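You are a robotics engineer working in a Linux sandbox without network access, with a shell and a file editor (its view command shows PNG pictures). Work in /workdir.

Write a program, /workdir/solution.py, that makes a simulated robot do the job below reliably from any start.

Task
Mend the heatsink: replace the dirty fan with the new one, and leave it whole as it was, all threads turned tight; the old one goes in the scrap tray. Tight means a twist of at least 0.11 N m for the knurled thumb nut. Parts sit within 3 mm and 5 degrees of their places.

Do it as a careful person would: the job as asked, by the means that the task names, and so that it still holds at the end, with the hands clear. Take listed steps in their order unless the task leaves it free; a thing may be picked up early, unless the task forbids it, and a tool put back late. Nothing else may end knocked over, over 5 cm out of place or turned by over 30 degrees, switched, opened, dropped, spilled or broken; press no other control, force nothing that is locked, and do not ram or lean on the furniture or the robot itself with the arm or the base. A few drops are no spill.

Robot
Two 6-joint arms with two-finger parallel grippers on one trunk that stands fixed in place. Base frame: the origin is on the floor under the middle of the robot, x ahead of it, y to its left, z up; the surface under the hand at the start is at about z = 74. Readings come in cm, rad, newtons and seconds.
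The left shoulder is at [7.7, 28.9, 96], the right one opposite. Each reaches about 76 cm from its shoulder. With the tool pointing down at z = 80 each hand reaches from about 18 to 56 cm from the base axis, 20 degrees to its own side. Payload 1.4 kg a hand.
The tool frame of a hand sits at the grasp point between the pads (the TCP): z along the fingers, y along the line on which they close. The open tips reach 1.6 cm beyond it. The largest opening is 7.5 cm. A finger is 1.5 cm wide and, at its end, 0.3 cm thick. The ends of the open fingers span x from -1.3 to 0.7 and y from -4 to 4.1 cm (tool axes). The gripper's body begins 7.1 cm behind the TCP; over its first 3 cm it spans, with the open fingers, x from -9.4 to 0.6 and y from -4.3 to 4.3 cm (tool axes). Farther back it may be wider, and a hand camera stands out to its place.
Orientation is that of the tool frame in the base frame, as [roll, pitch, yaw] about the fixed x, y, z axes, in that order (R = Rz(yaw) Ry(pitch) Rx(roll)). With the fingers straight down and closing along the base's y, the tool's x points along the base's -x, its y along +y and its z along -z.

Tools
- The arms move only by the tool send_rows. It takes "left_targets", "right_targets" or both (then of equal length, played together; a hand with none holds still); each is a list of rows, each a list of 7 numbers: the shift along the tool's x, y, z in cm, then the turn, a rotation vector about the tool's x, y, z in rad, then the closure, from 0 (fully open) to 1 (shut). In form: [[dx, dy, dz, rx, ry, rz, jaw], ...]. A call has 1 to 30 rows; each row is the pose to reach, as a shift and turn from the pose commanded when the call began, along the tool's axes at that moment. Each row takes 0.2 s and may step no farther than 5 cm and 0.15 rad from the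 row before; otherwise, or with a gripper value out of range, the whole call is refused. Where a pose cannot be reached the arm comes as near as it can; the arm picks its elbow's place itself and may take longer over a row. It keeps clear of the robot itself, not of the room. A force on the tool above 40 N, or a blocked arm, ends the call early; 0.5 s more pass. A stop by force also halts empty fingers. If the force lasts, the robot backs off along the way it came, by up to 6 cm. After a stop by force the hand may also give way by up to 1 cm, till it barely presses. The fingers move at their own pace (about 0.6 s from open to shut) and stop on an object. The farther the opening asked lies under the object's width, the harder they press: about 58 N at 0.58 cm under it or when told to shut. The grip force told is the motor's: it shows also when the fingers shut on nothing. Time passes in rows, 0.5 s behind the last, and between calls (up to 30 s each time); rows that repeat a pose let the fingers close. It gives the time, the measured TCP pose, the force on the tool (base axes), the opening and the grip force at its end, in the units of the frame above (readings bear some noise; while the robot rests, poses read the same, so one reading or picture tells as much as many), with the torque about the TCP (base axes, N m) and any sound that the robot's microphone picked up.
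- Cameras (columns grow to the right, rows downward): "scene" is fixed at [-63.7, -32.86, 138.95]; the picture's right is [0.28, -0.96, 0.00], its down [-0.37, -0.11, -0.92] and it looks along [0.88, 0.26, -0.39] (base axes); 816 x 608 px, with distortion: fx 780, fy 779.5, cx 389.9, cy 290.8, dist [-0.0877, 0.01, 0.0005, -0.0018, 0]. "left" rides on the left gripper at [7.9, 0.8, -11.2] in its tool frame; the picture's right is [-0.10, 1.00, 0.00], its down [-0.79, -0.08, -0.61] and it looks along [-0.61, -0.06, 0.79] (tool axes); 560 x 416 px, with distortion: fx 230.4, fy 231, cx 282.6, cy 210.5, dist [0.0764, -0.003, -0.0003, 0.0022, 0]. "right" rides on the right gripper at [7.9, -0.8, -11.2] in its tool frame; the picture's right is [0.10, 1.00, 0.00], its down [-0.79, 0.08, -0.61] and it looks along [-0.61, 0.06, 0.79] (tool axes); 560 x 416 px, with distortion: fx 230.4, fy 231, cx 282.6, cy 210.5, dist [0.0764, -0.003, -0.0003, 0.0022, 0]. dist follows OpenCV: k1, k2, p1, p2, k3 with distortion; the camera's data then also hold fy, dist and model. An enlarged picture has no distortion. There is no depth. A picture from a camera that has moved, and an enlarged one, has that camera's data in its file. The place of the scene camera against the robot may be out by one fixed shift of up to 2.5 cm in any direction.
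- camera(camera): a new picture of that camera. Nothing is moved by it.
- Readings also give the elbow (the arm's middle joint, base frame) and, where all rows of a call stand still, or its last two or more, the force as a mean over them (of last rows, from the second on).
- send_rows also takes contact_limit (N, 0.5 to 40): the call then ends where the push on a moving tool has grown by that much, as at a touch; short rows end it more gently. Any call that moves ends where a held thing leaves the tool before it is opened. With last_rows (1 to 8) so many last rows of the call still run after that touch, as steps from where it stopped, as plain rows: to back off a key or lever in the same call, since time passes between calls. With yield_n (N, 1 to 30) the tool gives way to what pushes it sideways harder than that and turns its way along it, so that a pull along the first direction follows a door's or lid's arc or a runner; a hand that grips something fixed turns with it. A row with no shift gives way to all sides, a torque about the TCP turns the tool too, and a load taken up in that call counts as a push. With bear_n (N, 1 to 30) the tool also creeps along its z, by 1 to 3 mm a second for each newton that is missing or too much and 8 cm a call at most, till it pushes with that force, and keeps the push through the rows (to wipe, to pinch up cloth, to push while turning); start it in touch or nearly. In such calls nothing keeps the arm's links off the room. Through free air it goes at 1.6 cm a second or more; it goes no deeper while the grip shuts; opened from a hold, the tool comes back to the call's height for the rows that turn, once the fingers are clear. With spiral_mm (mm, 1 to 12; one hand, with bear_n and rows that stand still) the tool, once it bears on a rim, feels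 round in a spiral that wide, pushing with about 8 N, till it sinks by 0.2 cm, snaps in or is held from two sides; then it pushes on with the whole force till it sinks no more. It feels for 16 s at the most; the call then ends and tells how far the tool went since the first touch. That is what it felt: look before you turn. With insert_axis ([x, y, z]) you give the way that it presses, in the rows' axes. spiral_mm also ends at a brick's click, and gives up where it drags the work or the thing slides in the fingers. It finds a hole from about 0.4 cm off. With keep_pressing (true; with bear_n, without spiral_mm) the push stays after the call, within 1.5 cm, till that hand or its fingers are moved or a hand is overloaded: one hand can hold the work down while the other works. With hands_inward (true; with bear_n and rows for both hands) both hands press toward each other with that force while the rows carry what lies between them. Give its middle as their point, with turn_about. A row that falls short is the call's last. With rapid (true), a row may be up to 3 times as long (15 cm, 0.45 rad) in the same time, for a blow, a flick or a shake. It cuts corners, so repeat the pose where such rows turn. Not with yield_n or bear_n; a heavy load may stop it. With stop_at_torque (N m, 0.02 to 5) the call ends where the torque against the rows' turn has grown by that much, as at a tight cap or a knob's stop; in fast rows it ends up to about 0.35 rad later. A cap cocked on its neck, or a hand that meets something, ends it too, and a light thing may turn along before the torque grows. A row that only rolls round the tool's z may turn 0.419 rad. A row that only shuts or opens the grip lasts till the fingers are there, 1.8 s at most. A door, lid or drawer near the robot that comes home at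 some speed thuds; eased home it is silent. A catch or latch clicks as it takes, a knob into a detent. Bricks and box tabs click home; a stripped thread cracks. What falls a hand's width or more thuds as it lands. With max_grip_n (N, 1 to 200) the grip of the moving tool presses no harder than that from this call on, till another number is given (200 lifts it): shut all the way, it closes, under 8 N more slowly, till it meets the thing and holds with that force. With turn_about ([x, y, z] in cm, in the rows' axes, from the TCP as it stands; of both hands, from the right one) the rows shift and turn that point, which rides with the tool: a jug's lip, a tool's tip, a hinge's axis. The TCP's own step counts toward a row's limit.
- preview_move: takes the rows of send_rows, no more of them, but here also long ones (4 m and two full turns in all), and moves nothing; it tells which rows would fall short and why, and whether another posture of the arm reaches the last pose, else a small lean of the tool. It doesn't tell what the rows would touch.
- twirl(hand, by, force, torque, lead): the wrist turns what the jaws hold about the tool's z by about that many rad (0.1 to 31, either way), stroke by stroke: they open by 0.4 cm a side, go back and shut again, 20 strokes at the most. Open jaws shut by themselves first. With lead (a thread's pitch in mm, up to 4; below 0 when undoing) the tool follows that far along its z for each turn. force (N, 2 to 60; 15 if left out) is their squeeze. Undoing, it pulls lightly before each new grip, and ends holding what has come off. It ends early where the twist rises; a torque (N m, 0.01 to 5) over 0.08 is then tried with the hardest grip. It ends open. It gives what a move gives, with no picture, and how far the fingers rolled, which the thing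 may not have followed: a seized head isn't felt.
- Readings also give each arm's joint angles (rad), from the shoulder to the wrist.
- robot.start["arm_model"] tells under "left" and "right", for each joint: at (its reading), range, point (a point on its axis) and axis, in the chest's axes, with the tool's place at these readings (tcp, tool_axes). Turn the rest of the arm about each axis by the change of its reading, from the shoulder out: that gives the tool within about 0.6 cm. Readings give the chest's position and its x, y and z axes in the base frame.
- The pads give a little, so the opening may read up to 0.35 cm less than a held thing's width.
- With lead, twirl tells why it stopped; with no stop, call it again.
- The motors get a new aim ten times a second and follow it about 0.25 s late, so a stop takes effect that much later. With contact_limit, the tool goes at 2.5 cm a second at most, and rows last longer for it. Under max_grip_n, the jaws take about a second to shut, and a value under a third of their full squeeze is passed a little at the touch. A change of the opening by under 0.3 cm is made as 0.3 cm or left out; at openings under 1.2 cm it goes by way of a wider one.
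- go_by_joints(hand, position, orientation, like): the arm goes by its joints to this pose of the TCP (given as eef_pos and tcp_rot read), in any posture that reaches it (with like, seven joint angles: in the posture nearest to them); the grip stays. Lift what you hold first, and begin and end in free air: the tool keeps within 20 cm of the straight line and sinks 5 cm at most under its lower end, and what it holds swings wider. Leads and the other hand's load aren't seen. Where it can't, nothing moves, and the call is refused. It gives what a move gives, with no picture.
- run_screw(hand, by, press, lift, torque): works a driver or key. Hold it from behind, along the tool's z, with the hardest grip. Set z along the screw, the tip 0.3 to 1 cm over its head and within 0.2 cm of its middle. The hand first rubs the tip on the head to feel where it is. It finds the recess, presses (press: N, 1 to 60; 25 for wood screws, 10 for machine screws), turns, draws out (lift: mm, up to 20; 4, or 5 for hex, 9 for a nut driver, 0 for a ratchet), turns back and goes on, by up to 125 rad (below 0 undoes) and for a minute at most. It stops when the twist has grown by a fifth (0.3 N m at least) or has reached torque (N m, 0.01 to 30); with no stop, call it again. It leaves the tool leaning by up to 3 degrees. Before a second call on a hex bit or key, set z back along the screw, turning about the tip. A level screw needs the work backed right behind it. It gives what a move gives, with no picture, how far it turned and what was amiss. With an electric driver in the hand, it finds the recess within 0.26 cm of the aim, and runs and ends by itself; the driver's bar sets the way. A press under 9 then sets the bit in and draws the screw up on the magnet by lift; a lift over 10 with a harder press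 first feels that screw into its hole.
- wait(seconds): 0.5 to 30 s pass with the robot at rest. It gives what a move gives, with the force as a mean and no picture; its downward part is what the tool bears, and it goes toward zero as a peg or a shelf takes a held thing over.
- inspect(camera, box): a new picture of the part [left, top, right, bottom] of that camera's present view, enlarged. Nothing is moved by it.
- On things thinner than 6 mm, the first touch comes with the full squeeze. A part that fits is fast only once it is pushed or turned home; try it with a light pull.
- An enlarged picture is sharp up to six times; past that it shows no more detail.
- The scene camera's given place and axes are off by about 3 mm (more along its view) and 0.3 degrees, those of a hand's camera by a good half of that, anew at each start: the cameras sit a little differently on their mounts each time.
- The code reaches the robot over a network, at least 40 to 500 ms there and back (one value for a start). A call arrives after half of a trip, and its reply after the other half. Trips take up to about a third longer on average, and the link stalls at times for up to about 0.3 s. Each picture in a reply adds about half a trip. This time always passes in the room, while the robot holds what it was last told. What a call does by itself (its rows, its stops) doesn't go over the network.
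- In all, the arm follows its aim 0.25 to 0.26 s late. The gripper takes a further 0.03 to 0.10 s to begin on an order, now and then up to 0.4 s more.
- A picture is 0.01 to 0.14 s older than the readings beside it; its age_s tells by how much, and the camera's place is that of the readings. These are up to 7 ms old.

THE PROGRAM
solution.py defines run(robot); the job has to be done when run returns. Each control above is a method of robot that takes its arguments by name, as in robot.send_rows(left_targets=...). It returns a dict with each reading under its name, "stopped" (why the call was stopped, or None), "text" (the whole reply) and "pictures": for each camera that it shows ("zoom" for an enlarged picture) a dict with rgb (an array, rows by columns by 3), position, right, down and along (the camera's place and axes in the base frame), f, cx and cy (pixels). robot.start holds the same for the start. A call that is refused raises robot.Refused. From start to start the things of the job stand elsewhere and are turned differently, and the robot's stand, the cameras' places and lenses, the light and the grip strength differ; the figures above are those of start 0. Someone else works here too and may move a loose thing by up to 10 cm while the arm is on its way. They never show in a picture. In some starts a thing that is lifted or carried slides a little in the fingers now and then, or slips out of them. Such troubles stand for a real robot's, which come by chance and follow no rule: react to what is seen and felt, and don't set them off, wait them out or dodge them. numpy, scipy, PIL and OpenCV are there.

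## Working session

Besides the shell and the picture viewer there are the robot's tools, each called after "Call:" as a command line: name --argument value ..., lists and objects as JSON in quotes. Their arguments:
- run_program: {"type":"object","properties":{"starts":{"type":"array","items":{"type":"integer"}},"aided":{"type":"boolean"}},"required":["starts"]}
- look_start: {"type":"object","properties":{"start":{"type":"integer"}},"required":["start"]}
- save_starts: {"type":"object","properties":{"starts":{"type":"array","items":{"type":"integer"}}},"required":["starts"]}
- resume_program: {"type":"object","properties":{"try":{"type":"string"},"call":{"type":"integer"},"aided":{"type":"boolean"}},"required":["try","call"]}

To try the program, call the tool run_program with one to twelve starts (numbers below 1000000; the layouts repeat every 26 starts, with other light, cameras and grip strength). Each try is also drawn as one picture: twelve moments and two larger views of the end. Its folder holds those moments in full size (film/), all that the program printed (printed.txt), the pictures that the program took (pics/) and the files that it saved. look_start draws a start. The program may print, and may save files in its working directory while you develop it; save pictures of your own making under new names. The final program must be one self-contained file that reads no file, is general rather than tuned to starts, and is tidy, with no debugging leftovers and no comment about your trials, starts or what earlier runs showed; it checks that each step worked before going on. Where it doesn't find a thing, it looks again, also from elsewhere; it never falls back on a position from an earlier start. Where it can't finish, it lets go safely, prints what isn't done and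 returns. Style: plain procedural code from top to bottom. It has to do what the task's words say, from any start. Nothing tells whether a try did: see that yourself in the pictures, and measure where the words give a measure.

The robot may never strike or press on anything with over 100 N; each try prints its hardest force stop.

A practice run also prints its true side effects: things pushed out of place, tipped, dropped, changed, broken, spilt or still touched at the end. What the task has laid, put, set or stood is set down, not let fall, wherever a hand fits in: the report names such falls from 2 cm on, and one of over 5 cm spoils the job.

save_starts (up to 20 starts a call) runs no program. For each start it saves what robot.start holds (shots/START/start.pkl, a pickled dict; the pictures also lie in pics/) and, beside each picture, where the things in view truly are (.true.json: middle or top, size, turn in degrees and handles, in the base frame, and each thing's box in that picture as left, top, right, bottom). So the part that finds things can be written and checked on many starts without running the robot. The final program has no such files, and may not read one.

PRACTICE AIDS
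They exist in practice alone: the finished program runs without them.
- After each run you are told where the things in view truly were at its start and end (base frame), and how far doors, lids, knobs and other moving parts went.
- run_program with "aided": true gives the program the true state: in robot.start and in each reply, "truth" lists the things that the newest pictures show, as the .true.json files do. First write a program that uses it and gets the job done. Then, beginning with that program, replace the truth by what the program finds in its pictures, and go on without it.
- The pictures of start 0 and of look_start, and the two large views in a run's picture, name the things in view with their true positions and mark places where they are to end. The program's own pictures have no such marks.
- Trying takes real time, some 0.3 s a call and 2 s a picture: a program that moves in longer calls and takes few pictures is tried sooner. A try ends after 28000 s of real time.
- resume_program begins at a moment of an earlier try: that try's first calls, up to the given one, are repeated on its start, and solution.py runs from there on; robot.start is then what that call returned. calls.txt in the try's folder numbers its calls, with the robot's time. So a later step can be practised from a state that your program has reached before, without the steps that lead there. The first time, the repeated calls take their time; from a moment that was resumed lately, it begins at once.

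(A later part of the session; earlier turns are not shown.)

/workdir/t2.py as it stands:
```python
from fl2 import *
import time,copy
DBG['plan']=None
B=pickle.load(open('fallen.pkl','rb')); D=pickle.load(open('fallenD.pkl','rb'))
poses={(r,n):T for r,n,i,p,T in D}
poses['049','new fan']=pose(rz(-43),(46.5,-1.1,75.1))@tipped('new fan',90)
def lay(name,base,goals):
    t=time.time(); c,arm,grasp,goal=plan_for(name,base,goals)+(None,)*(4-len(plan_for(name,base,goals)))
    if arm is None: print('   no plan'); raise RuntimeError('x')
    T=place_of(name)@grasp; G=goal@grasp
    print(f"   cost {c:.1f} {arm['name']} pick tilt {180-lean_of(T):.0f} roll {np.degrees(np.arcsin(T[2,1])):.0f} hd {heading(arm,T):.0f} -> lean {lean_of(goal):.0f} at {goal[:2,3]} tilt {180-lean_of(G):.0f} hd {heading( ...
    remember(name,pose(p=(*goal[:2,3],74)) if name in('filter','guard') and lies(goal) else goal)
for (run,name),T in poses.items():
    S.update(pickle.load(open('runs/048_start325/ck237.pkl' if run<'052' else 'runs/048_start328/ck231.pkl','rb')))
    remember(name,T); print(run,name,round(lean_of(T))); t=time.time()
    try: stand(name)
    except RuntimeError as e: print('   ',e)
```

```bash
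cd /workdir; cat src/f_*.py
```

```text
# ---------------------------------------------------------------- carrying parts

STUDS = {'first nut': (2.5, 2.5), 'second nut': (-2.5, -2.5)}
STUD_TIP = 9.8
SEAT = {'dirty fan': 5.8, 'new fan': 5.8, 'filter': 8.3, 'guard': 9.0, 'nut': 9.15}
# How high above a part's foot the fingers end, how wide they open for it, what they read on it,
# and by how much they may miss that height.
GRASP = {'dirty fan': (0.9, 7.5, 5.96, 0.5), 'new fan': (0.9, 7.5, 5.96, 0.5), 'filter': (0.33, 7.5, 5.96, 0.22),
         'guard': (0.27, 7.5, 5.57, 0.35), 'nut': (1.05, 3.6, 1.66, 0.35)}
NUT_TILT = 13


def holder(name):
    return next((S[hand] for hand in HANDS if S[hand]['load'] == name), None)


def holds(arm, name):
    eyelets = 0.35 if name == 'guard' and not stands(place_of(name)) else 0
    return -0.25 < arm['opening'] - GRASP[kind_of(name)][2] < 0.25 + eyelets


def on_base(base, T):
    return T if base is None else place_of(base) @ T


def slants(kind, T):
    """The grasps with which the hand can tip a part at pose T by a quarter turn or more toward standing."""
    if kind == 'nut' and lies(T):
        resting, grips = LYING, (((0.65, 0, 0.45), 0, -37), ((0.25, 0, 0.3), 180, 51))
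    elif kind == 'nut':
        resting, grips = tipped(kind, 180), [(rz(side) @ (x, 0, 0.25), side, tilt) for x, tilt in ((0.6, -38), (-0.2, 52)) for side in (0, 180)]
    else:
        point = (1.2, 0, 0.9) if 'fan' in kind else (2.2, 0, 0.2)
        resting, grips = tipped(kind, 0 if lies(T) else 180), [(rz(side) @ point, side, -37) for side in SQUARE]
    return [inv(resting) @ pinch(np.array(point), side, tilt) for point, side, tilt in grips]


def grasps_on(name):
    """The tool's poses on a part, each with a cost. Close to the shelf, a fan may be taken off its middle."""
    kind, T = kind_of(name), place_of(name)
    if stands(T):
        return [(abs(tilt - 10) / 15 + 3 * abs(x), pinch(rz(side) @ (x, 0, GRASP[kind][0]), side, tilt))
                for tilt in ((NUT_TILT, 0, 26, -20) if kind == 'nut' else (8, 0, 16, 24, 31, 37, -10, -22, -34))
                for side in range(0, 360, 45 if kind == 'nut' else 90)
                for x in ((0, -2, 2) if 'fan' in kind and T[0, 3] < 24 else (0,))]
    if kind == 'nut':
        faces, height, sides, tilts = [LYING if lies(T) else tipped(kind, 180)], 0.3, (0, 180), (0, 20)
    else:
        faces, height, sides = [tipped(kind, 180), np.eye(4)], 0.9 if 'fan' in kind else 0.1, SQUARE
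        tilts = (8, 24, -8, -22, -37, -55, -72, -90)
    plain = [inv(face) @ pinch(np.array([0, 0, height]), side, tilt) for face in faces for side in sides for tilt in tilts]
    clear = [grasp for grasp in slants(kind, T) if not rise_needed(T @ grasp, hand_points(GRASP[kind][1]), (name,))]
    return [(0, grasp) for grasp in clear] + [(5 * (1 + (T @ grasp)[2, 2]), grasp) for grasp in plain]


def plan_for(name, base, goals):
    """The least cost, with its arm, its pose on the part and its goal. Goals are (extra cost, pose on base)."""
    kind, arm = kind_of(name), holder(name)
    width, off_studs = GRASP[kind][1], STUD_TIP + 1.2 - SEAT[kind]
    if arm:
        grasps = [(0, arm, inv(arm['held']))]
    else:
        mounted = S['things'][name]['mounted']
        skip, rise = (('sink',), off_studs) if mounted else ((name, ground(place_of(name)[:3, 3], ('rest', 'tray'))[0]), 3.5)
        grasps = [(cost + 0.5 * (not S[hand]['trained']) + effort(S[hand], place_of(name) @ grasp, width, skip, rise), S[hand], grasp)
                  for hand in HANDS for cost, grasp in grasps_on(name)]
    plan = (100,)
    for cost, arm, grasp in sorted(grasps, key=lambda item: item[0]):
        for extra, goal in goals:
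            if cost + extra < plan[0]:
                there = effort(arm, on_base(base, goal) @ grasp, width, (name, base), off_studs if base == 'sink' else 3.0)
                plan = min(plan, (cost + extra + there, arm, grasp, goal), key=lambda item: item[0])
    DBG['plan'] = plan
    return plan


def choose(name, base, goals):
    plan = plan_for(name, base, goals)
    if plan[0] >= 100:
        raise RuntimeError('no arm can take the %s there' % name)
    return plan[1:]


def fetch(name, base, goals):
    """Gets the part into a hand that can take it to one of the goals; gives the arm and the goal."""
    if holder(name):
        arm, _, goal = choose(name, base, goals)
        return arm, goal
    kind = kind_of(name)
    for _ in range(4):
        arm, grasp, goal = choose(name, base, goals)
        use(arm)
        planned, mounted = place_of(name), S['things'][name]['mounted']
        travel(arm, before_shelf(arm, over(planned @ grasp, 3.5)), GRASP[kind][1])
        if mounted:
            see_sink(arm)
        if norm(diff(locate(arm, name), planned) * [1, 1, 1, 6, 6, 6]) < 1.5:
            break
    move(arm, before_shelf(arm, over(place_of(name) @ grasp, 0.6), False))
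    if mounted:
        see_sink(arm)
    part = locate(arm, name)
    move(arm, part @ grasp, 0.2)
    settle(arm, part @ grasp, 0.06 if mounted else 0.1)
    send(arm, [up(arm['command'], diff(arm['read'], arm['command'])[2])])
    jaws(arm, 0, 25)
    DBG['grasp'](diff(where(arm), part @ grasp))
    if not holds(arm, name) or abs(diff(where(arm), part @ grasp)[2]) > GRASP[kind][3]:
        arm['barred'].append(arm['command'])
        raise RuntimeError('the fingers did not close well on the %s' % name)
    arm.update(load=name, held=inv(where(arm)) @ part)
    arm['held'][1, 3] = 0
    move(arm, before_shelf(arm, up(part @ grasp, STUD_TIP + 1.2 - SEAT[kind] if mounted else 2.5)), 0.25)
    remember(name, where(arm) @ arm['held'])
    if mounted:
        see_sink(arm)
    return arm, goal


def let_go(arm, T, mounted=False):
    """Opens the fingers on the load, which rests at T, and lifts the hand clear."""
    name = arm['load']
    if not holds(arm, name):
        raise RuntimeError('the %s has left the fingers' % name)
    jaws(arm, GRASP[kind_of(name)][1])
    arm['load'] = None
    remember(name, T, mounted)
    lift(arm)


def lay(name, base, goals):
    """Sets a part down at one of the goals and sees that it lies there."""
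    just_seen = base is None or not S['things'][base]['sure']
    find(name)
    find(base)
    arm, goal = fetch(name, base, goals)
    travel(arm, up(on_base(base, goal) @ inv(arm['held']), 3.0))
    if not just_seen:
        planned = place_of(base)
        if norm(diff(locate(arm, base), planned)[:2]) > 1.5:
            raise RuntimeError('the %s has moved' % base)
    check_hold(arm)
    target = on_base(base, goal)
    topples = name in ('filter', 'guard') and lies(target)
    press = 0 if topples else 0.8 if 'nut' in name and stands(target) else 0.4
    move(arm, up(target @ inv(arm['held']), -press), 0.25)
    let_go(arm, target)
    if topples:
        S['things'][name]['sure'] = False
        return find(name)
    seen = locate(arm, name)
    if norm(diff(seen, target)[:2]) > 2 or abs(lean_of(seen) - lean_of(target)) > 10:
        raise RuntimeError('the %s does not lie well' % name)


def load_on_sink(arm):
    """The pose of the load in the heatsink's frame, by sight alone: it holds while the load touches."""
    sight = sink_in(arm, snap_sink(arm))
    if kind_of(arm['load']) != 'nut':
        check_hold(arm)
    return inv(sight[0] if sight else place_of('sink')) @ where(arm) @ arm['held']


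def thread_on(arm, goal, depth, entered):
    """Lowers the load onto the studs' tips and rubs it toward its place until it goes on by entered cm."""
    def tool(height):
        return place_of('sink') @ up(goal, STUD_TIP + height - goal[2, 3]) @ inv(arm['held'])

    travel(arm, tool(1.2))
    for _ in range(5):
        see_sink(arm)
        check_hold(arm)
        move(arm, tool(0.3), 0.2)
        see_sink(arm)
        settle(arm, tool(0.25), 0.07)
        DBG['hover'] = diff(where(arm), tool(0.25))
        send(arm, [up(arm['command'], -0.25 - depth)], 0.15)
        for radius in (0.08, 0.12, 0.16, 0.2, None):
            part = load_on_sink(arm)
            DBG['peck'](part, goal)
            miss = diff(place_of('sink') @ goal, place_of('sink') @ part) * [1, 1, 0, 0, 0, 1]
            if part[2, 3] < STUD_TIP - entered and lean_of(part) < 3 and norm(miss[:2]) < 0.25:
                return
            if radius is None or norm(miss[:2]) > 0.4 or lean_of(part) > 3:
                break
            centre = shift(arm['command'], 0.8 * miss)
            send(arm, [shift(centre, np.r_[rz(a) @ (radius, 0, 0), 0, 0, 0]) for a in range(0, 420, 60)] + [centre])
        move(arm, tool(1.2), 0.3)
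    raise RuntimeError('the %s does not go onto the studs' % arm['load'])


def seated(name):
    T = S['things'][name]['pose']
    return (S['things'][name]['mounted'] and norm(T[:2, 3]) < 0.2 and abs(T[2, 3] - SEAT[name]) < 0.2
            and lean_of(T) < 3 and abs(wrap(yaw_of(T), 90)) < 3)


def read_hub(name):
    """Finds which way round a fan lies, by matching the writing on its hub with that of the old fan."""
    arm = look_at(place_of(name)[:3, 3], 9)
    if arm:
        seen = locate(arm, name)
        DBG['label']([cv2.matchTemplate(hub_label(seen @ spin(a), 1.05), S['label'], cv2.TM_CCOEFF_NORMED).max() for a in (0, 90, 180, 270)])
        likeness = [cv2.matchTemplate(hub_label(seen @ spin(a), 1.05), S['label'], cv2.TM_CCOEFF_NORMED).max() for a in SQUARE]
        S['things'][name]['pose'] = S['things'][name]['pose'] @ spin(SQUARE[np.argmax(likeness)])


def needs_new_grip(name):
    return holder(name) and S['tries'] in (2, 5, 8)


def lay_ready(name):
    lay(name, None, [(cost + abs(yaw_of(inv(place_of('sink')) @ T)) / 15, T) for cost, T in free_places(name)])


def mount(name):
    """Puts a part onto the studs the way round that it belongs, by way of the table if the wrist
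    cannot turn it so far at once, and sees that it sits."""
    find('sink')
    find_upright(name)
    if name == 'new fan' and not holder(name):
        read_hub(name)
    goals = [(20 * (a != 0), pose(rz(a), (0, 0, SEAT[name]))) for a in SQUARE]
    if needs_new_grip(name) or plan_for(name, 'sink', goals)[0] >= 100:
        lay_ready(name)
    arm, goal = fetch(name, 'sink', goals)
    while abs(yaw_of(goal)) > 1 and S['detours'].count(name) < 2:
        S['detours'].append(name)
        lay_ready(name)
        arm, goal = fetch(name, 'sink', goals)
    thread_on(arm, goal, 0.7, 0.3)
    move(arm, place_of('sink') @ up(goal, -0.4) @ inv(arm['held']), 0.25)
    part = load_on_sink(arm)
    DBG['peck'](part, goal)
    if part[2, 3] > SEAT[name] + 0.3:
        raise RuntimeError('the %s sticks on the studs' % name)
    let_go(arm, place_of('sink') @ goal, mounted=True)
    see_sink(arm)
    locate(arm, name)
    if not seated(name):
        raise RuntimeError('the %s does not sit flat' % name)


def free_places(name):
    """Goals on bare table, with room round them, well within reach."""
    bare = S['bare'].copy()
    for other, thing in S['things'].items():
        if other != name and not thing['mounted'] and not holder(other):
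            local, (a, b, _) = abs(app(inv(thing['pose']), MAP_PLACES)), SIZE[kind_of(other)]
            bare &= np.hypot(local[..., 0], local[..., 1]) > 2.5 if a < 1 else (local[..., 0] > a) | (local[..., 1] > b)
    room = cv2.distanceTransform(np.uint8(bare), cv2.DIST_L2, 5) * MAP_CELL - SIZE[kind_of(name)][0]
    x, y = MAP_PLACES[..., 0], MAP_PLACES[..., 1]
    arms = [holder(name)] if holder(name) else [S[hand] for hand in HANDS]
    reach = np.min([np.hypot(x - a, y - b) for a, b, _ in (arm['model']['point'][0] for arm in arms)], 0)
    cost = (0.5 * np.maximum(0, 7 - room) + 2 * np.maximum(0, 3 - room) + 50 * (room < 1)
            + 0.1 * np.hypot(x - 36, y) + np.maximum(0, 27 - x) + 0.7 * np.maximum(0, reach - 44))
    places = []
    for _ in range(20):
        best = np.unravel_index(cost.argmin(), cost.shape)
        places.append((cost[best], MAP_PLACES[best]))
        cost[np.linalg.norm(MAP_PLACES - MAP_PLACES[best], axis=2) < 3.5] = 1000
    return [(extra - places[0][0], pose(rz(a), place)) for extra, place in places for a in range(0, 360, 45)]


def stand(name):
    """Sets a part down on the table the right way up. One that has tipped over is turned back in stages,
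    and first laid better if no hand can reach round it. A flat part is tipped until it falls on its foot."""
    def tipping(T):
        return min(effort(S[hand], T @ grasp, GRASP[kind][1], (name,), 3.5) for hand in HANDS for grasp in slants(kind, T))

    kind = kind_of(name)
    for _ in range(5):
        now, goals, stages = place_of(name), free_places(name), []
        for cost, T in [] if stands(now) else goals[:64]:
            if kind in ('filter', 'guard'):
                stages += [(cost + 15, up(T @ tipped(kind, 70, a), 0.7)) for a in SQUARE]
            else:
                sides = [T @ LYING] if kind == 'nut' else [T @ tipped(kind, 90, a) for a in SQUARE]
                stages += zip([cost + 15 + tipping(sides[0])] * 4, sides)
            if lean_of(now) > 90:
                stages.append((cost + 25 + tipping(T @ tipped(kind, 180)), T @ tipped(kind, 180)))
        if kind == 'nut' and lean_of(now) > 135 and not holder(name):
            remember(name, min((now @ spin(a) for a in range(0, 180, 30)), key=tipping))
        lay(name, None, goals + stages)
        if stands(place_of(name)):
            return
    raise RuntimeError('the %s cannot be stood up' % name)


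def find_upright(name):
    find(name)
    if not stands(place_of(name)):
        stand(name)


def put_away(name, base, place):
    find_upright(name)
    lay(name, base, [(0, pose(rz(a), place)) for a in SQUARE])


def ground(place, bases=('sink', 'rest', 'tray')):
    """What a part lies on at this place, and how high above the table."""
    for base in bases:
        if (abs(app(inv(place_of(base)), place))[:2] < SIZE[base][:2]).all():
            return base, {'sink': 1.0, 'rest': 1.1, 'tray': 0.4}[base]
    return None, 0.0


def look_at(spot, distance, turn=0):
    """Points a free hand at a spot, its camera away from the robot's shelf; gives the arm, or None."""
    def cost(arm, a, tilt, T):
        return (effort(arm, T, 7.5) + tilt / 10 + abs(a - turn) / 20 + (not arm['trained'])
                + max(0, 24 - (T @ arm['mount'])[0, 3]) / 2)

    views = [(S[hand], a, tilt, pinch(spot, bearing(S[hand], spot) + a, tilt) @ pose(p=(0, 0, -distance)))
             for hand in HANDS if not S[hand]['load'] for a in (0, -50, 50, -100, 100) for tilt in (0, 10, 20, 30)]
    arm, _, _, view = best = min(views, key=lambda item: cost(*item))
    if cost(*best) < 30:
        use(arm)
        travel(arm, view, 7.5)
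        return arm


def search_round(arm, name, spot):
    """The pose of a part that rests within about 11 cm of the spot, or None. Likely places get a closer look."""
    def view(place, radius):
        known = [solid(other, place_of(other), 0.2) for other, thing in S['things'].items()
                 if kind_of(other) in GRASP and thing['sure'] and not holder(other)]
        cooler = [app(place_of('sink'), box) for box in (corners(4.2, 4, 6, 1), corners(6, 2.8, 4.5, 1))]
        raw = snap(arm, place + corners(radius, radius, 2 * SIZE[kind][0]))
        return cover(develop(arm, raw), known + cooler if spot[2] < TABLE + 3 else [])

    def telling(T):
        eye = app(inv(T), picture['camera'][:3, 3])
        return kind == 'nut' or abs(eye[2] - 1) > 0.3 * norm(eye)

    def guesses(place):
        groups = ([T for T in turned(pose(p=place) @ resting, kind) if telling(T)] for resting in restings(kind))
        return [group for group in groups if group]

    kind, places = kind_of(name), []
    slack, count = (NUT_SLACK, 12) if kind == 'nut' else ((1, 1, 1, 0.2, 0.2, 0.2), 3)
    picture = view(spot, 9)
    hints = [fit(picture, T, OUTLINE[kind], slack) for group in guesses(spot)
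             for T in search(picture, group, OUTLINE[kind], SIZE[kind], 12, count)]
    for hint, share, _ in sorted(hints, key=lambda result: -result[1]):
        place = np.r_[solid(name, hint).mean(0)[:2], max(spot[2] - 0.3, TABLE + ground(hint[:3, 3])[1])]
        if share < 0.3 or not telling(hint) or len(places) > 2 or any(norm(place - other) < 2 for other in places):
            continue
        places.append(place)
        close = view(place, SIZE[kind][0] + 2.5)
        groups = guesses(place) if kind == 'nut' else [[hint], [hint @ tipped(kind, 180)]]
        seen, share, _ = max((detect(close, kind, group, 2.5, slack, count) for group in groups), key=lambda result: result[1])
        DBG['hunt'](name, close, seen, share)
        if (share > (0.7 if kind == 'dirty fan' else 0.55) and solid(name, seen)[:, 2].mean() > spot[2] - 1
                and visible(close, seen, OUTLINE[kind])[4].mean() > (0.7 if kind == 'nut' else 0.55)):
            return seen
    return None


def search_stack(name):
    """The pose of a part on the studs or on top of them, or None, and whether it shows plainly."""
    kind, sink = kind_of(name), place_of('sink')
    seat = sink @ pose(rz(yaw_of(inv(sink) @ place_of(name))), (*STUDS.get(name, (0, 0)), SEAT[kind]))
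    arm = look_at(seat[:3, 3] - [0, 0, 4], 9 if kind == 'nut' else 13)
    if not arm:
        return None, False
    see_sink(arm)
    seen = sight_of(arm, name, up(seat, 0.2), *((NUT_SLACK, 0.5) if kind == 'nut' else ((1, 1, 1, 0.2, 0.2, 0.2), 2.5)))
    if seen is not None and seen[2, 3] < seat[2, 3] - 0.35:
        seen = None
    plain = seen is not None and S['share'] > 0.6
    for height in () if plain or kind == 'nut' else (SEAT[kind] + 0.8, STUD_TIP):
        perched = search_round(arm, name, app(sink, (0, 0, height)))
        if perched is not None and solid(name, perched)[:, 2].mean() > seat[2, 3]:
            return perched, True
    return seen, plain


def hunt(name):
    """Looks for a part on the stack, if it was last near there, and then in widening rings on the table.
    A faint sight on the stack counts only if the table shows nothing."""
    last = place_of(name)[:3, 3]
    local = app(inv(place_of('sink')), last)
    on_stack, plain = search_stack(name) if norm(local[:2]) < 8 and local[2] > 5 else (None, False)
    rings = ((0, 1, 0), (0, 1, 100), (0, 1, -100), (10, 6, 0), (10, 3, 100), (10, 3, -100), (21, 12, 0))
    for radius, count, turn in () if plain else rings:
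        for k in range(count):
            spot = np.r_[last[:2], TABLE + 0.3] + rz(360 * k / count + turn) @ [radius, 0, 0]
            arm = spot[0] > 8 and look_at(np.maximum(spot, [19, -99, 0]), 16, turn)
            seen = search_round(arm, name, np.maximum(spot, [17, -99, 0])) if arm else None
            if seen is not None:
                return remember(name, seen)
    if on_stack is None:
        raise RuntimeError('the %s is nowhere to be seen' % name)
    remember(name, on_stack, mounted=True)


def find(name):
    """Finds a thing again if it has left its place."""
    if name is None or holder(name) or S['things'][name]['sure']:
        return
    if kind_of(name) in GRASP:
        hunt(name)
    else:
        survey([name])
```

```bash
cd /workdir; cat src/g_*.py src/h_*.py src/z_*.py
```

```text
# ---------------------------------------------------------------- the thumb nuts
# A nut is turned in strokes of the whole hand, which leans so that the wrist stays over the stud.
# A stroke runs from a swing (in degrees) to one side of the arm's bearing to as much on the other.

SWINGS = (100, 85, 70, 55, 40)
PITCH = 0.07
FREE_RISE = 0.42


def nut_seat(name, rise=0.0):
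    return pose(p=(*STUDS[name], SEAT['nut'] + rise))


def nut_grip(arm, name, rise, turn):
    point = app(place_of('sink') @ nut_seat(name, rise), (0, 0, GRASP['nut'][0]))
    return pinch(point, bearing(arm, point) + turn, NUT_TILT)


def nut_arm(name):
    """The arm that turns a nut on its stud most easily, ready for work, and its swing."""
    def cost(arm, span):
        return sum(effort(arm, nut_grip(arm, name, 0, a), 3.6, ('sink',), 3) for a in (-span, 0, span)) - span / 5

    use(min(((S[hand], span) for hand in HANDS for span in SWINGS), key=lambda item: cost(*item))[0])
    return min(((S[hand], span) for hand in HANDS for span in SWINGS if S[hand]['trained']), key=lambda item: cost(*item))


def swing(arm, name, rise, a, b):
    turns = np.linspace(a, b, int(abs(b - a) / 7.8) + 2)[1:]
    return [aim(arm, nut_grip(arm, name, rise, turn)) for turn in turns]


def nut_rise(arm, name, raw, guess):
    """How far the nut stands above its seat, from where the line of sight to it passes the stud."""
    seat = place_of('sink') @ nut_seat(name)
    seen = sight_of(arm, name, up(seat, guess), (0.3, 0.3, 0.05, 0.003, 0.003, 0.001), 0.6, raw)
    if seen is not None:
        eye, top = app(inv(seat), [S['picture']['camera'][:3, 3], app(seen, (0, 0, 1.5))])
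        ray = top - eye
        nearest = eye - ray * (eye[:2] @ ray[:2]) / (ray[:2] @ ray[:2])
        DBG['rise'] = nearest - [0, 0, 1.5]
        if norm(nearest[:2]) < 0.25 and -0.3 < nearest[2] - 1.5 < FREE_RISE + 0.3:
            return nearest[2] - 1.5
    S['things'][name]['sure'] = False
    raise RuntimeError('the %s does not show on its stud' % name)


def reach_nut(arm, name, rise, turn):
    """Lowers the open fingers round the nut on its stud; gives how far it stands above its seat."""
    send(arm, [aim(arm, nut_grip(arm, name, rise + z, turn)) for z in (1.0, 0.6, 0.3, 0.1, 0.1)])
    rise = nut_rise(arm, name, see_sink(arm), rise)
    remember(name, place_of('sink') @ nut_seat(name, rise), mounted=True)
    settle(arm, nut_grip(arm, name, rise, turn), 0.13)
    return rise


def grip_nut(arm, name, force):
    jaws(arm, 0, force)
    if not holds(arm, name):
        raise RuntimeError('the fingers did not close on the %s' % name)


def swing_back(arm, name, rise, a, b):
    jaws(arm, GRASP['nut'][1])
    send(arm, [aim(arm, nut_grip(arm, name, rise + z, a)) for z in (0.7, 1.4)] + swing(arm, name, rise + 1.4, a, b))


def come_to_nut(name, side):
    """Brings a hand over a nut on its stud, swung to one side; gives the arm, its swing and the nut's rise."""
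    arm, span = nut_arm(name)
    travel(arm, nut_grip(arm, name, 2.8, side * span), GRASP['nut'][1])
    return arm, span, nut_rise(arm, name, see_sink(arm), S['things'][name]['pose'][2, 3] - SEAT['nut'])


def height_over_sink(arm):
    sight = sink_in(arm, snap_sink(arm))
    return app(inv(sight[0]) @ where(arm), (0, 0, 0))[2] if sight else np.nan


def comes_away(arm, raised):
    """Whether the hand, with its fingers shut on a nut, follows a light pull up to the raised pose."""
    low = height_over_sink(arm)
    move(arm, raised, 0.2)
    gain = height_over_sink(arm) - low
    DBG['lift'](gain)
    return gain > 0.35


def unscrew(name):
    """Turns a nut off its stud and keeps it in the hand."""
    arm, span, rise = come_to_nut(name, -1)
    for stroke in range(2000 // span):
        rise = reach_nut(arm, name, rise, -span)
        DBG['stroke'](rise)
        held = inv(where(arm)) @ place_of(name)
        grip_nut(arm, name, 30 if stroke > 0 and rise > 0.07 else 200)
        send(arm, swing(arm, name, rise - 0.25, -span, span))
        rise += PITCH * span / 180
        if rise > FREE_RISE - 0.1:
            if comes_away(arm, nut_grip(arm, name, rise + 0.9, span)):
                break
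            move(arm, nut_grip(arm, name, rise - 0.2, span), 0.3)
        swing_back(arm, name, rise, span, -span)
    else:
        raise RuntimeError('the %s does not come off' % name)
    held[1, 3] = 0
    arm.update(load=name, held=held)
    move(arm, nut_grip(arm, name, 2.0, span), 0.3)
    remember(name, where(arm) @ held)
    see_sink(arm)


def take_off_nut(name):
    find('sink')
    find(name)
    if S['things'][name]['mounted']:
        unscrew(name)
    stand(name)


def start_nut(name):
    """Sets a nut on its stud, gives it a first stroke under a light push and tries it with a light pull."""
    def facing_to(turn):
        """The nut on its seat, turned so that the hand stands turn degrees from the arm's bearing."""
        tool = place_of('sink') @ nut_seat(name) @ inv(arm['held'])
        return nut_seat(name) @ spin(bearing(arm, tool[:3, 3]) + turn - heading(arm, tool))

    def reached(turn):
        return effort(arm, place_of('sink') @ facing_to(turn) @ inv(arm['held']), 3.6, ('sink',), 2) < 30

    arm, _ = fetch(name, 'sink', [(0, nut_seat(name) @ spin(a)) for a in range(0, 360, 45)])
    first = next((a for a in range(80, -41, -15) if reached(a)), 0)
    last = next((a for a in range(first, -100, -15) if not reached(a - 15)), -100)
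    goal = facing_to(first)
    thread_on(arm, goal, 0.65, 0.11)
    pivot = place_of('sink') @ up(goal, FREE_RISE - 0.5)
    stroke = [pivot @ spin(-a) @ inv(arm['held']) for a in np.linspace(0, first - last, 25)]
    send(arm, [aim(arm, T) for T in stroke[1:]])
    DBG['peck'](load_on_sink(arm), goal)
    if comes_away(arm, up(stroke[-1], 1.35)):
        raise RuntimeError('the %s has not taken the thread' % name)
    move(arm, up(stroke[-1], 0.3), 0.3)
    let_go(arm, place_of('sink') @ nut_seat(name, FREE_RISE - PITCH / 2), mounted=True)


def run_down(arm, name, span, rise):
    """Turns a nut down to its seat with a grip that slips before it strains the thread; None if it will not go."""
    heights, step = [], PITCH * span / 180
    while len(heights) < 3 or heights[-3] - heights[-1] > 1.4 * step or heights[-1] > 0.14:
        if len(heights) > 6 and heights[-7] - heights[-1] < step:
            return None
        rise = reach_nut(arm, name, rise, span)
        heights.append(rise)
        grip_nut(arm, name, 15)
        send(arm, swing(arm, name, rise - (0.5 if rise > 0.3 else 0.1), span, -span))
        DBG['stroke'](rise)
        swing_back(arm, name, rise, -span, span)
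    return rise


def twist_at_rest(arm):
    call('wait', seconds=0.7)
    return arm['twist']


def tighten(name):
    """Runs a nut down, then turns it in small steps until the wrist feels nearly twice the twist asked for."""
    arm, span, rise = come_to_nut(name, 1)
    rise = run_down(arm, name, span, rise)
    if rise is None:
        unscrew(name)
        raise RuntimeError('the %s does not run down' % name)
    for _ in range(500 // span):
        rise = reach_nut(arm, name, rise, span)
        send(arm, swing(arm, name, rise, span, span - 15))
        idle, twists = twist_at_rest(arm), []
        grip_nut(arm, name, 200)
        for turn in range(span - 15, 7 - span, -8):
            send(arm, swing(arm, name, rise, turn, turn - 8))
            twists.append(twist_at_rest(arm) - idle)
            if sum(twist > 0.2 for twist in twists) > 1 or len(twists) > 3 and min(twists[-4:]) > 0.15:
                DBG['twist'](idle, twists)
                jaws(arm, GRASP['nut'][1])
                return lift(arm)
        DBG['twist'](idle, twists)
        swing_back(arm, name, rise, turn - 8, span)
    raise RuntimeError('the %s does not come tight' % name)


def put_on_nut(name):
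    find('sink')
    find_upright(name)
    if needs_new_grip(name):
        stand(name)
    if not S['things'][name]['mounted']:
        start_nut(name)
    tighten(name)


# ---------------------------------------------------------------- the job

def recover():
    """After a mishap: notes a load that has gone, opens empty hands and lifts the hands a little."""
    call('wait', seconds=0.5)
    for arm in (S[hand] for hand in HANDS):
        name = arm['load']
        if name and not holds(arm, name):
            remember(name, where(arm) @ arm['held'])
            S['things'][name]['sure'], arm['load'] = False, None
        if not arm['load'] and arm['width'] == 0:
            jaws(arm, min(7.5, arm['opening'] + 2))
        if where(arm)[2, 3] < TABLE + 15:
            lift(arm)


def attempt(step, *arguments):
    S['left']['barred'], S['right']['barred'] = [], []
    for tries in range(10):
        S['tries'] = tries
        try:
            if tries:
                recover()
            return step(*arguments)
        except RuntimeError as trouble:
            if tries == 9 or 'nowhere' in str(trouble) and tries > 1:
                raise
            DBG['mishap']()
            print('Trying again:', trouble)


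def note_stack():
    for name in ('dirty fan', 'filter', 'guard', *STUDS):
        S['things'][name] = dict(pose=pose(p=(*STUDS.get(name, (0, 0)), SEAT[kind_of(name)])), mounted=True, sure=True)
    survey(['sink', 'rest', 'tray', 'new fan'])


def withdraw(arm):
    """Sets down whatever the hand still holds and takes the hand out of the way."""
    try:
        attempt(recover)
        if arm['load']:
            attempt(stand, arm['load'])
        attempt(park, arm)
    except (RuntimeError, S['robot'].Refused) as trouble:
        print('The %s hand could not withdraw: %s.' % (arm['name'], trouble))


def run(robot):
    setup(robot)
    steps = [('find the things', note_stack),
             ('take off the first nut', take_off_nut, 'first nut'),
             ('take off the second nut', take_off_nut, 'second nut'),
             ('lay the guard aside', put_away, 'guard', 'rest', (0, 4, 1.0)),
             ('lay the filter aside', put_away, 'filter', 'rest', (0, -4, 1.2)),
             ('scrap the dirty fan', put_away, 'dirty fan', 'tray', (0, 0, 0.4)),
             ('mount the new fan', mount, 'new fan'),
             ('mount the filter', mount, 'filter'),
             ('mount the guard', mount, 'guard'),
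             ('tighten the first nut', put_on_nut, 'first nut'),
             ('tighten the second nut', put_on_nut, 'second nut')]
    del steps[:DBG.get('skip', 0)]
    try:
        while steps:
            DBG['step'](steps[0][0])
            attempt(*steps[0][1:])
            steps.pop(0)
    except (RuntimeError, robot.Refused) as trouble:
        print('Giving up: %s. Not done: %s.' % (trouble, ', '.join(step[0] for step in steps)))
    for hand in HANDS:
        withdraw(S[hand])


# dev hooks
import pickle,traceback,time
np.set_printoptions(precision=2,suppress=True,linewidth=200)
LOG=[]; NOTES=[]; T0=time.time()
def say(*a): NOTES.append(f"[{len(LOG)}] "+' '.join(f'{x:.2f}' if isinstance(x,float) else str(x) for x in a))
_call=call
def call(control,**kw):
    r=_call(control,**kw); LOG.append(dict(name=control,kw=kw,r={k:v for k,v in r.items() if k not in ('pictures','text')},cmd={h:S[h]['command'] for h in HANDS})); return r
def _small(p): return dict({k:v for k,v in p.items() if k not in('rgb','free')},jpg=cv2.imencode('.jpg',p['rgb'],[1,96])[1],free=cv2.imencode('.png',np.uint8(p['free']))[1])
_sight_of=sight_of
def sight_of(arm,name,expected,*a,**k):
    r=_sight_of(arm,name,expected,*a,**k); p,T,sh=DBG['sight']
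    LOG[-1].setdefault('sights',[]).append(dict(pic=_small(p),name=name,T=T,share=sh,expected=expected,tool=where(arm)))
    if r is None or not ('nut' in name and S['things'][name]['mounted']): say('  sight',name,'held' if arm['load']==name else '',float(sh),diff(T,expected)*[10,10,10,57,57,57])
    return r
_sink_in=sink_in
def sink_in(arm,raw,*a):
    r=_sink_in(arm,raw,*a)
    if r is None or DBG['sink']<.85: say('  sink share',DBG['sink'],DBG['stack'])
    LOG[-1].setdefault('sights',[]).append(dict(pic=_small(develop(arm,raw)),name='sink',T=r[0] if r else place_of('sink'),share=DBG['sink'],stack=DBG.get('stack'),E=stack_outline(app(inv(place_of('sink')),(where(arm)@arm['mount'])[:3,3])).astype(np.float16)))
    return r
_learn=learn
def learn(arm,*a):
    _learn(arm,*a); m,s=DBG['learn']
    if s>15 or not arm['trained']: say('  learn',arm['name'],m*[10,10,10,57,57,57],float(s))
_choose=plan_for
def plan_for(name,base,goals):
    try: return _choose(name,base,goals)
    finally:
        p=DBG['plan']
        if len(p)>1:
            T=on_base(base,p[3])@p[2]; say('  plan',name,float(p[0]),p[1]['name'],'tilt',int(180-lean_of(p[2])),'turn',int(heading(p[1],T)-bearing(p[1],T[:3,3])),'goal',p[3][:3,3],int(yaw_of(p[3])))
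DBG['mishap']=lambda: say('MISHAP',traceback.format_exc().strip().split('\n')[-1][14:150],'@',' '.join(f.name for f in traceback.extract_tb(__import__('sys').exc_info()[2])[1:]))
def _hunt(name,p,T,sh):
    say('  hunt',name,float(sh),T[:3,3],int(lean_of(T))); LOG[-1].setdefault('sights',[]).append(dict(pic=_small(p),name=name,T=T,share=sh))
DBG['hunt']=_hunt
def _step(t):
    S['nstep']=S.get('nstep',0)+1
    say('STEP',t,int(time.time()-T0),LOG[-1]['r'].get('clock') if LOG else 0)
    pickle.dump({k:v for k,v in S.items() if k not in('robot','picture')},open('ck%d.pkl'%len(LOG),'wb'))
DBG['step']=_step
DBG['peck']=lambda part,goal: say('  peck',(part[:3,3]-[*goal[:2,3],STUD_TIP])*10,diff(part,goal)[3:]*57,'hover',DBG['hover'][:3]*10)
DBG['stroke']=lambda rise: say('  stroke',DBG['rise']*10,DBG['sight'][2],min(S['left']['twist'],S['right']['twist']),max(S['left']['twist'],S['right']['twist']))
DBG['grasp']=lambda d: say('  grasp',d[:3]*10)
DBG['label']=lambda s: say('  label',np.array(s))
DBG['lift']=lambda g: say('  lift',float(g))
DBG['twist']=lambda i,t: say('  twist',float(i),np.array(t))
_setup=setup
def setup(robot):
    if 'RESUME' not in globals(): return _setup(robot)
    import base64,zlib
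    S.update(pickle.loads(zlib.decompress(base64.b64decode(RESUME[0]))),robot=robot); LOG.extend({'r':{}} for _ in range(RESUME[1])); DBG['skip']=S['nstep']-1; S['nstep']-=1
_run=run
def run(robot):
    t0=time.time()
    try: _run(robot)
    except Exception as e: say('CRASH',traceback.format_exc()[-900:]); print('CRASH',repr(e))
    finally:
        say('END',time.time()-t0,time.process_time())
        open('notes.txt','w').write('\n'.join(NOTES)+'\n'); pickle.dump(dict(start=robot.start,log=LOG),open('log.pkl','wb'))
```

```bash
cd /workdir; cat fl2.py | head -20; sed -i 's/^for (run,name),T in poses.items():/stand.__globals__["lay"]=lay\nfor (run,name),T in poses.items():/' t2.py; timeout 550 python3 t2.py
```

```text
from fl import *
import time
def flipped(kind): return pose(rotv([0,np.pi,0]),(0,0,SIZE[kind][2]))
def mfit(ps,T,f):
    R=[fit(p,T,f,(1,1,1,.2,.2,.2)) for p in ps]; return R
if __name__=='__main__':
    P=photos(); B={}
    for (run,name),ss in P.items():
        R=[]
        for s in ss:
            for k,base in enumerate((np.eye(4),flipped(name))):
                G=[pose(p=s['T'][:3,3]+[0,0,3*np.sin(rad(l))])@pose(rotv(rz(d)@[rad(l),0,0]))@spin(a)@base for l,ds in ((0,[0]),(25,range(0,360,45))) for d in ds for a in range(0,90,8)]
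                T,sh,_=detect(s['pic'],name,G,10,(1,1,1,.2,.2,.2),12); R.append((sh,T,s['n'],k))
        print(run,name,' | '.join(f"{n}:{k} {sh:.2f} {T[0,3]:.1f} {T[1,3]:.1f} {T[2,3]:.1f} L{lean_of(T):.0f}" for sh,T,n,k in R))
        B[run,name]=max(R,key=lambda r:r[0])[1]
    pickle.dump(B,open('fallen.pkl','wb'))
049 guard 6
   cost 35.4 right pick tilt 22 roll -1 hd 52 -> lean 0 at [ 57. -18.] tilt 16 hd -0 low 0.30 t 0.7
049 filter 160
   cost 65.8 right pick tilt 17 roll -14 hd 16 -> lean 180 at [ 57. -18.] tilt 24 hd 0 low 0.13 t 1.2
   cost 26.4 right pick tilt 24 roll 0 hd 0 -> lean 180 at [ 57. -18.] tilt 24 hd 0 low 0.13 t 2.0
   cost 26.4 right pick tilt 24 roll 0 hd 0 -> lean 180 at [ 57. -18.] tilt 24 hd 0 low 0.13 t 1.9
   cost 26.4 right pick tilt 24 roll 0 hd 0 -> lean 180 at [ 57. -18.] tilt 24 hd 0 low 0.13 t 2.0
   cost 26.4 right pick tilt 24 roll 0 hd 0 -> lean 180 at [ 57. -18.] tilt 24 hd 0 low 0.13 t 1.9
    the filter cannot be stood up
049 dirty fan 136
   cost 87.1 right pick tilt 22 roll 0 hd 46 -> lean 180 at [ 57. -18.] tilt 22 hd -90 low 0.95 t 0.9
   cost 18.5 right pick tilt 37 roll 0 hd -90 -> lean 90 at [ 24.5  -21.75] tilt 53 hd 90 low 2.59 t 1.3
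   cost 17.1 left pick tilt 53 roll 0 hd -90 -> lean 90 at [ 24.5  -21.75] tilt 53 hd -90 low 2.59 t 8.1
   cost 17.1 left pick tilt 53 roll 0 hd -90 -> lean 90 at [ 24.5  -21.75] tilt 53 hd -90 low 2.59 t 8.3
   cost 17.1 left pick tilt 53 roll 0 hd -90 -> lean 90 at [ 24.5  -21.75] tilt 53 hd -90 low 2.59 t 8.3
    the dirty fan cannot be stood up
050 guard 178
   cost 27.2 right pick tilt 8 roll 2 hd 142 -> lean 180 at [ 57. -18.] tilt 8 hd -90 low 0.15 t 1.9
   cost 26.4 right pick tilt 24 roll 0 hd -0 -> lean 180 at [ 57. -18.] tilt 24 hd -0 low 0.13 t 2.1
   cost 26.4 right pick tilt 24 roll 0 hd -0 -> lean 180 at [ 57. -18.] tilt 24 hd -0 low 0.13 t 2.0
   cost 26.4 right pick tilt 24 roll 0 hd -0 -> lean 180 at [ 57. -18.] tilt 24 hd -0 low 0.13 t 2.0
   cost 26.4 right pick tilt 24 roll 0 hd -0 -> lean 180 at [ 57. -18.] tilt 24 hd -0 low 0.13 t 2.0
    the guard cannot be stood up
050 filter 170
   cost 63.6 right pick tilt 5 roll -5 hd -72 -> lean 180 at [ 24.5 -20.5] tilt 8 hd 90 low 0.13 t 0.6
   cost 27.0 right pick tilt 8 roll 0 hd 90 -> lean 180 at [ 57. -18.] tilt 8 hd -90 low 0.15 t 1.9
   cost 26.4 right pick tilt 24 roll 0 hd 0 -> lean 180 at [ 57. -18.] tilt 24 hd 0 low 0.13 t 1.9
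   cost 26.4 right pick tilt 24 roll 0 hd 0 -> lean 180 at [ 57. -18.] tilt 24 hd 0 low 0.13 t 2.0
   cost 26.4 right pick tilt 24 roll 0 hd 0 -> lean 180 at [ 57. -18.] tilt 24 hd 0 low 0.13 t 1.9
    the filter cannot be stood up
050 dirty fan 155
   cost 59.6 left pick tilt 38 roll -15 hd -179 -> lean 90 at [ 24.5  -19.25] tilt 35 hd -90 low 1.76 t 0.6
   cost 2.2 right pick tilt 53 roll 0 hd 90 -> lean 0 at [ 57. -18.] tilt 37 hd -90 low 0.84 t 2.2
051 guard 162
   no plan
    x
051 filter 168
   cost 63.2 right pick tilt 22 roll 11 hd 31 -> lean 180 at [ 57. -18.] tilt 24 hd 0 low 0.13 t 0.5
   cost 26.4 right pick tilt 24 roll 0 hd 0 -> lean 180 at [ 57. -18.] tilt 24 hd 0 low 0.13 t 1.9
   cost 26.4 right pick tilt 24 roll 0 hd 0 -> lean 180 at [ 57. -18.] tilt 24 hd 0 low 0.13 t 1.9
   cost 26.4 right pick tilt 24 roll 0 hd 0 -> lean 180 at [ 57. -18.] tilt 24 hd 0 low 0.13 t 1.9
   cost 26.4 right pick tilt 24 roll 0 hd 0 -> lean 180 at [ 57. -18.] tilt 24 hd 0 low 0.13 t 2.0
    the filter cannot be stood up
051 new fan 179
   cost 26.3 right pick tilt 24 roll 1 hd 17 -> lean 180 at [ 57. -18.] tilt 24 hd 0 low 0.93 t 1.2
   cost 18.5 right pick tilt 37 roll 0 hd -90 -> lean 90 at [ 24.5  -21.75] tilt 53 hd 90 low 2.59 t 1.2
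   cost 2.6 left pick tilt 53 roll 0 hd -90 -> lean 0 at [ 24.5 -20.5] tilt 37 hd 45 low 0.84 t 1.3
052 guard 167
   cost 59.0 right pick tilt 36 roll 4 hd 119 -> lean 180 at [ 44. -34.] tilt 24 hd -0 low 0.13 t 0.6
   cost 25.7 right pick tilt 8 roll 0 hd -0 -> lean 180 at [ 44. -34.] tilt 8 hd -0 low 0.15 t 1.6
   cost 25.7 right pick tilt 8 roll 0 hd -0 -> lean 180 at [ 44. -34.] tilt 8 hd -0 low 0.15 t 1.6
   cost 25.7 right pick tilt 8 roll 0 hd -0 -> lean 180 at [ 44. -34.] tilt 8 hd -0 low 0.15 t 1.7
   cost 25.7 right pick tilt 8 roll 0 hd -0 -> lean 180 at [ 44. -34.] tilt 8 hd -0 low 0.15 t 1.7
    the guard cannot be stood up
052 filter 179
   cost 82.8 right pick tilt 24 roll -1 hd 123 -> lean 180 at [ 44. -34.] tilt 24 hd -0 low 0.13 t 2.4
   cost 25.7 right pick tilt 8 roll 0 hd -0 -> lean 180 at [ 44. -34.] tilt 8 hd -0 low 0.15 t 1.6
   cost 25.7 right pick tilt 8 roll 0 hd -0 -> lean 180 at [ 44. -34.] tilt 8 hd -0 low 0.15 t 1.6
   cost 25.7 right pick tilt 8 roll 0 hd -0 -> lean 180 at [ 44. -34.] tilt 8 hd -0 low 0.15 t 1.6
   cost 25.7 right pick tilt 8 roll 0 hd -0 -> lean 180 at [ 44. -34.] tilt 8 hd -0 low 0.15 t 1.6
    the filter cannot be stood up
052 dirty fan 139
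   cost 81.9 right pick tilt 19 roll -0 hd 45 -> lean 180 at [ 44. -34.] tilt 22 hd -90 low 0.95 t 4.9
   cost 25.7 right pick tilt 8 roll 0 hd -0 -> lean 180 at [ 44. -34.] tilt 8 hd -0 low 0.95 t 2.6
   cost 25.7 right pick tilt 8 roll 0 hd -0 -> lean 180 at [ 44. -34.] tilt 8 hd -0 low 0.95 t 2.7
   cost 25.7 right pick tilt 8 roll 0 hd -0 -> lean 180 at [ 44. -34.] tilt 8 hd -0 low 0.95 t 2.7
   cost 25.7 right pick tilt 8 roll 0 hd -0 -> lean 180 at [ 44. -34.] tilt 8 hd -0 low 0.95 t 2.7
    the dirty fan cannot be stood up
052 new fan 167
   cost 58.2 right pick tilt 5 roll 0 hd -59 -> lean 180 at [ 44. -34.] tilt 8 hd -0 low 0.93 t 1.4
   cost 25.7 right pick tilt 8 roll 0 hd -0 -> lean 180 at [ 44. -34.] tilt 8 hd -0 low 0.95 t 2.8
   cost 25.7 right pick tilt 8 roll 0 hd -0 -> lean 180 at [ 44. -34.] tilt 8 hd -0 low 0.95 t 2.8
   cost 25.7 right pick tilt 8 roll 0 hd -0 -> lean 180 at [ 44. -34.] tilt 8 hd -0 low 0.95 t 2.4
   cost 25.7 right pick tilt 8 roll 0 hd -0 -> lean 180 at [ 44. -34.] tilt 8 hd -0 low 0.95 t 2.3
    the new fan cannot be stood up
053 guard 167
   no plan
    x
053 new fan 180
   cost 25.9 right pick tilt 8 roll -0 hd 96 -> lean 180 at [ 44. -34.] tilt 8 hd 0 low 0.95 t 1.2
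   cost 25.7 right pick tilt 8 roll 0 hd 0 -> lean 180 at [ 44. -34.] tilt 8 hd 0 low 0.95 t 2.5
   cost 25.7 right pick tilt 8 roll 0 hd 0 -> lean 180 at [ 44. -34.] tilt 8 hd 0 low 0.95 t 2.5
   cost 25.7 right pick tilt 8 roll 0 hd 0 -> lean 180 at [ 44. -34.] tilt 8 hd 0 low 0.95 t 2.4
   cost 25.7 right pick tilt 8 roll 0 hd 0 -> lean 180 at [ 44. -34.] tilt 8 hd 0 low 0.95 t 2.4
    the new fan cannot be stood up
049 new fan 90
   no plan
    x
```

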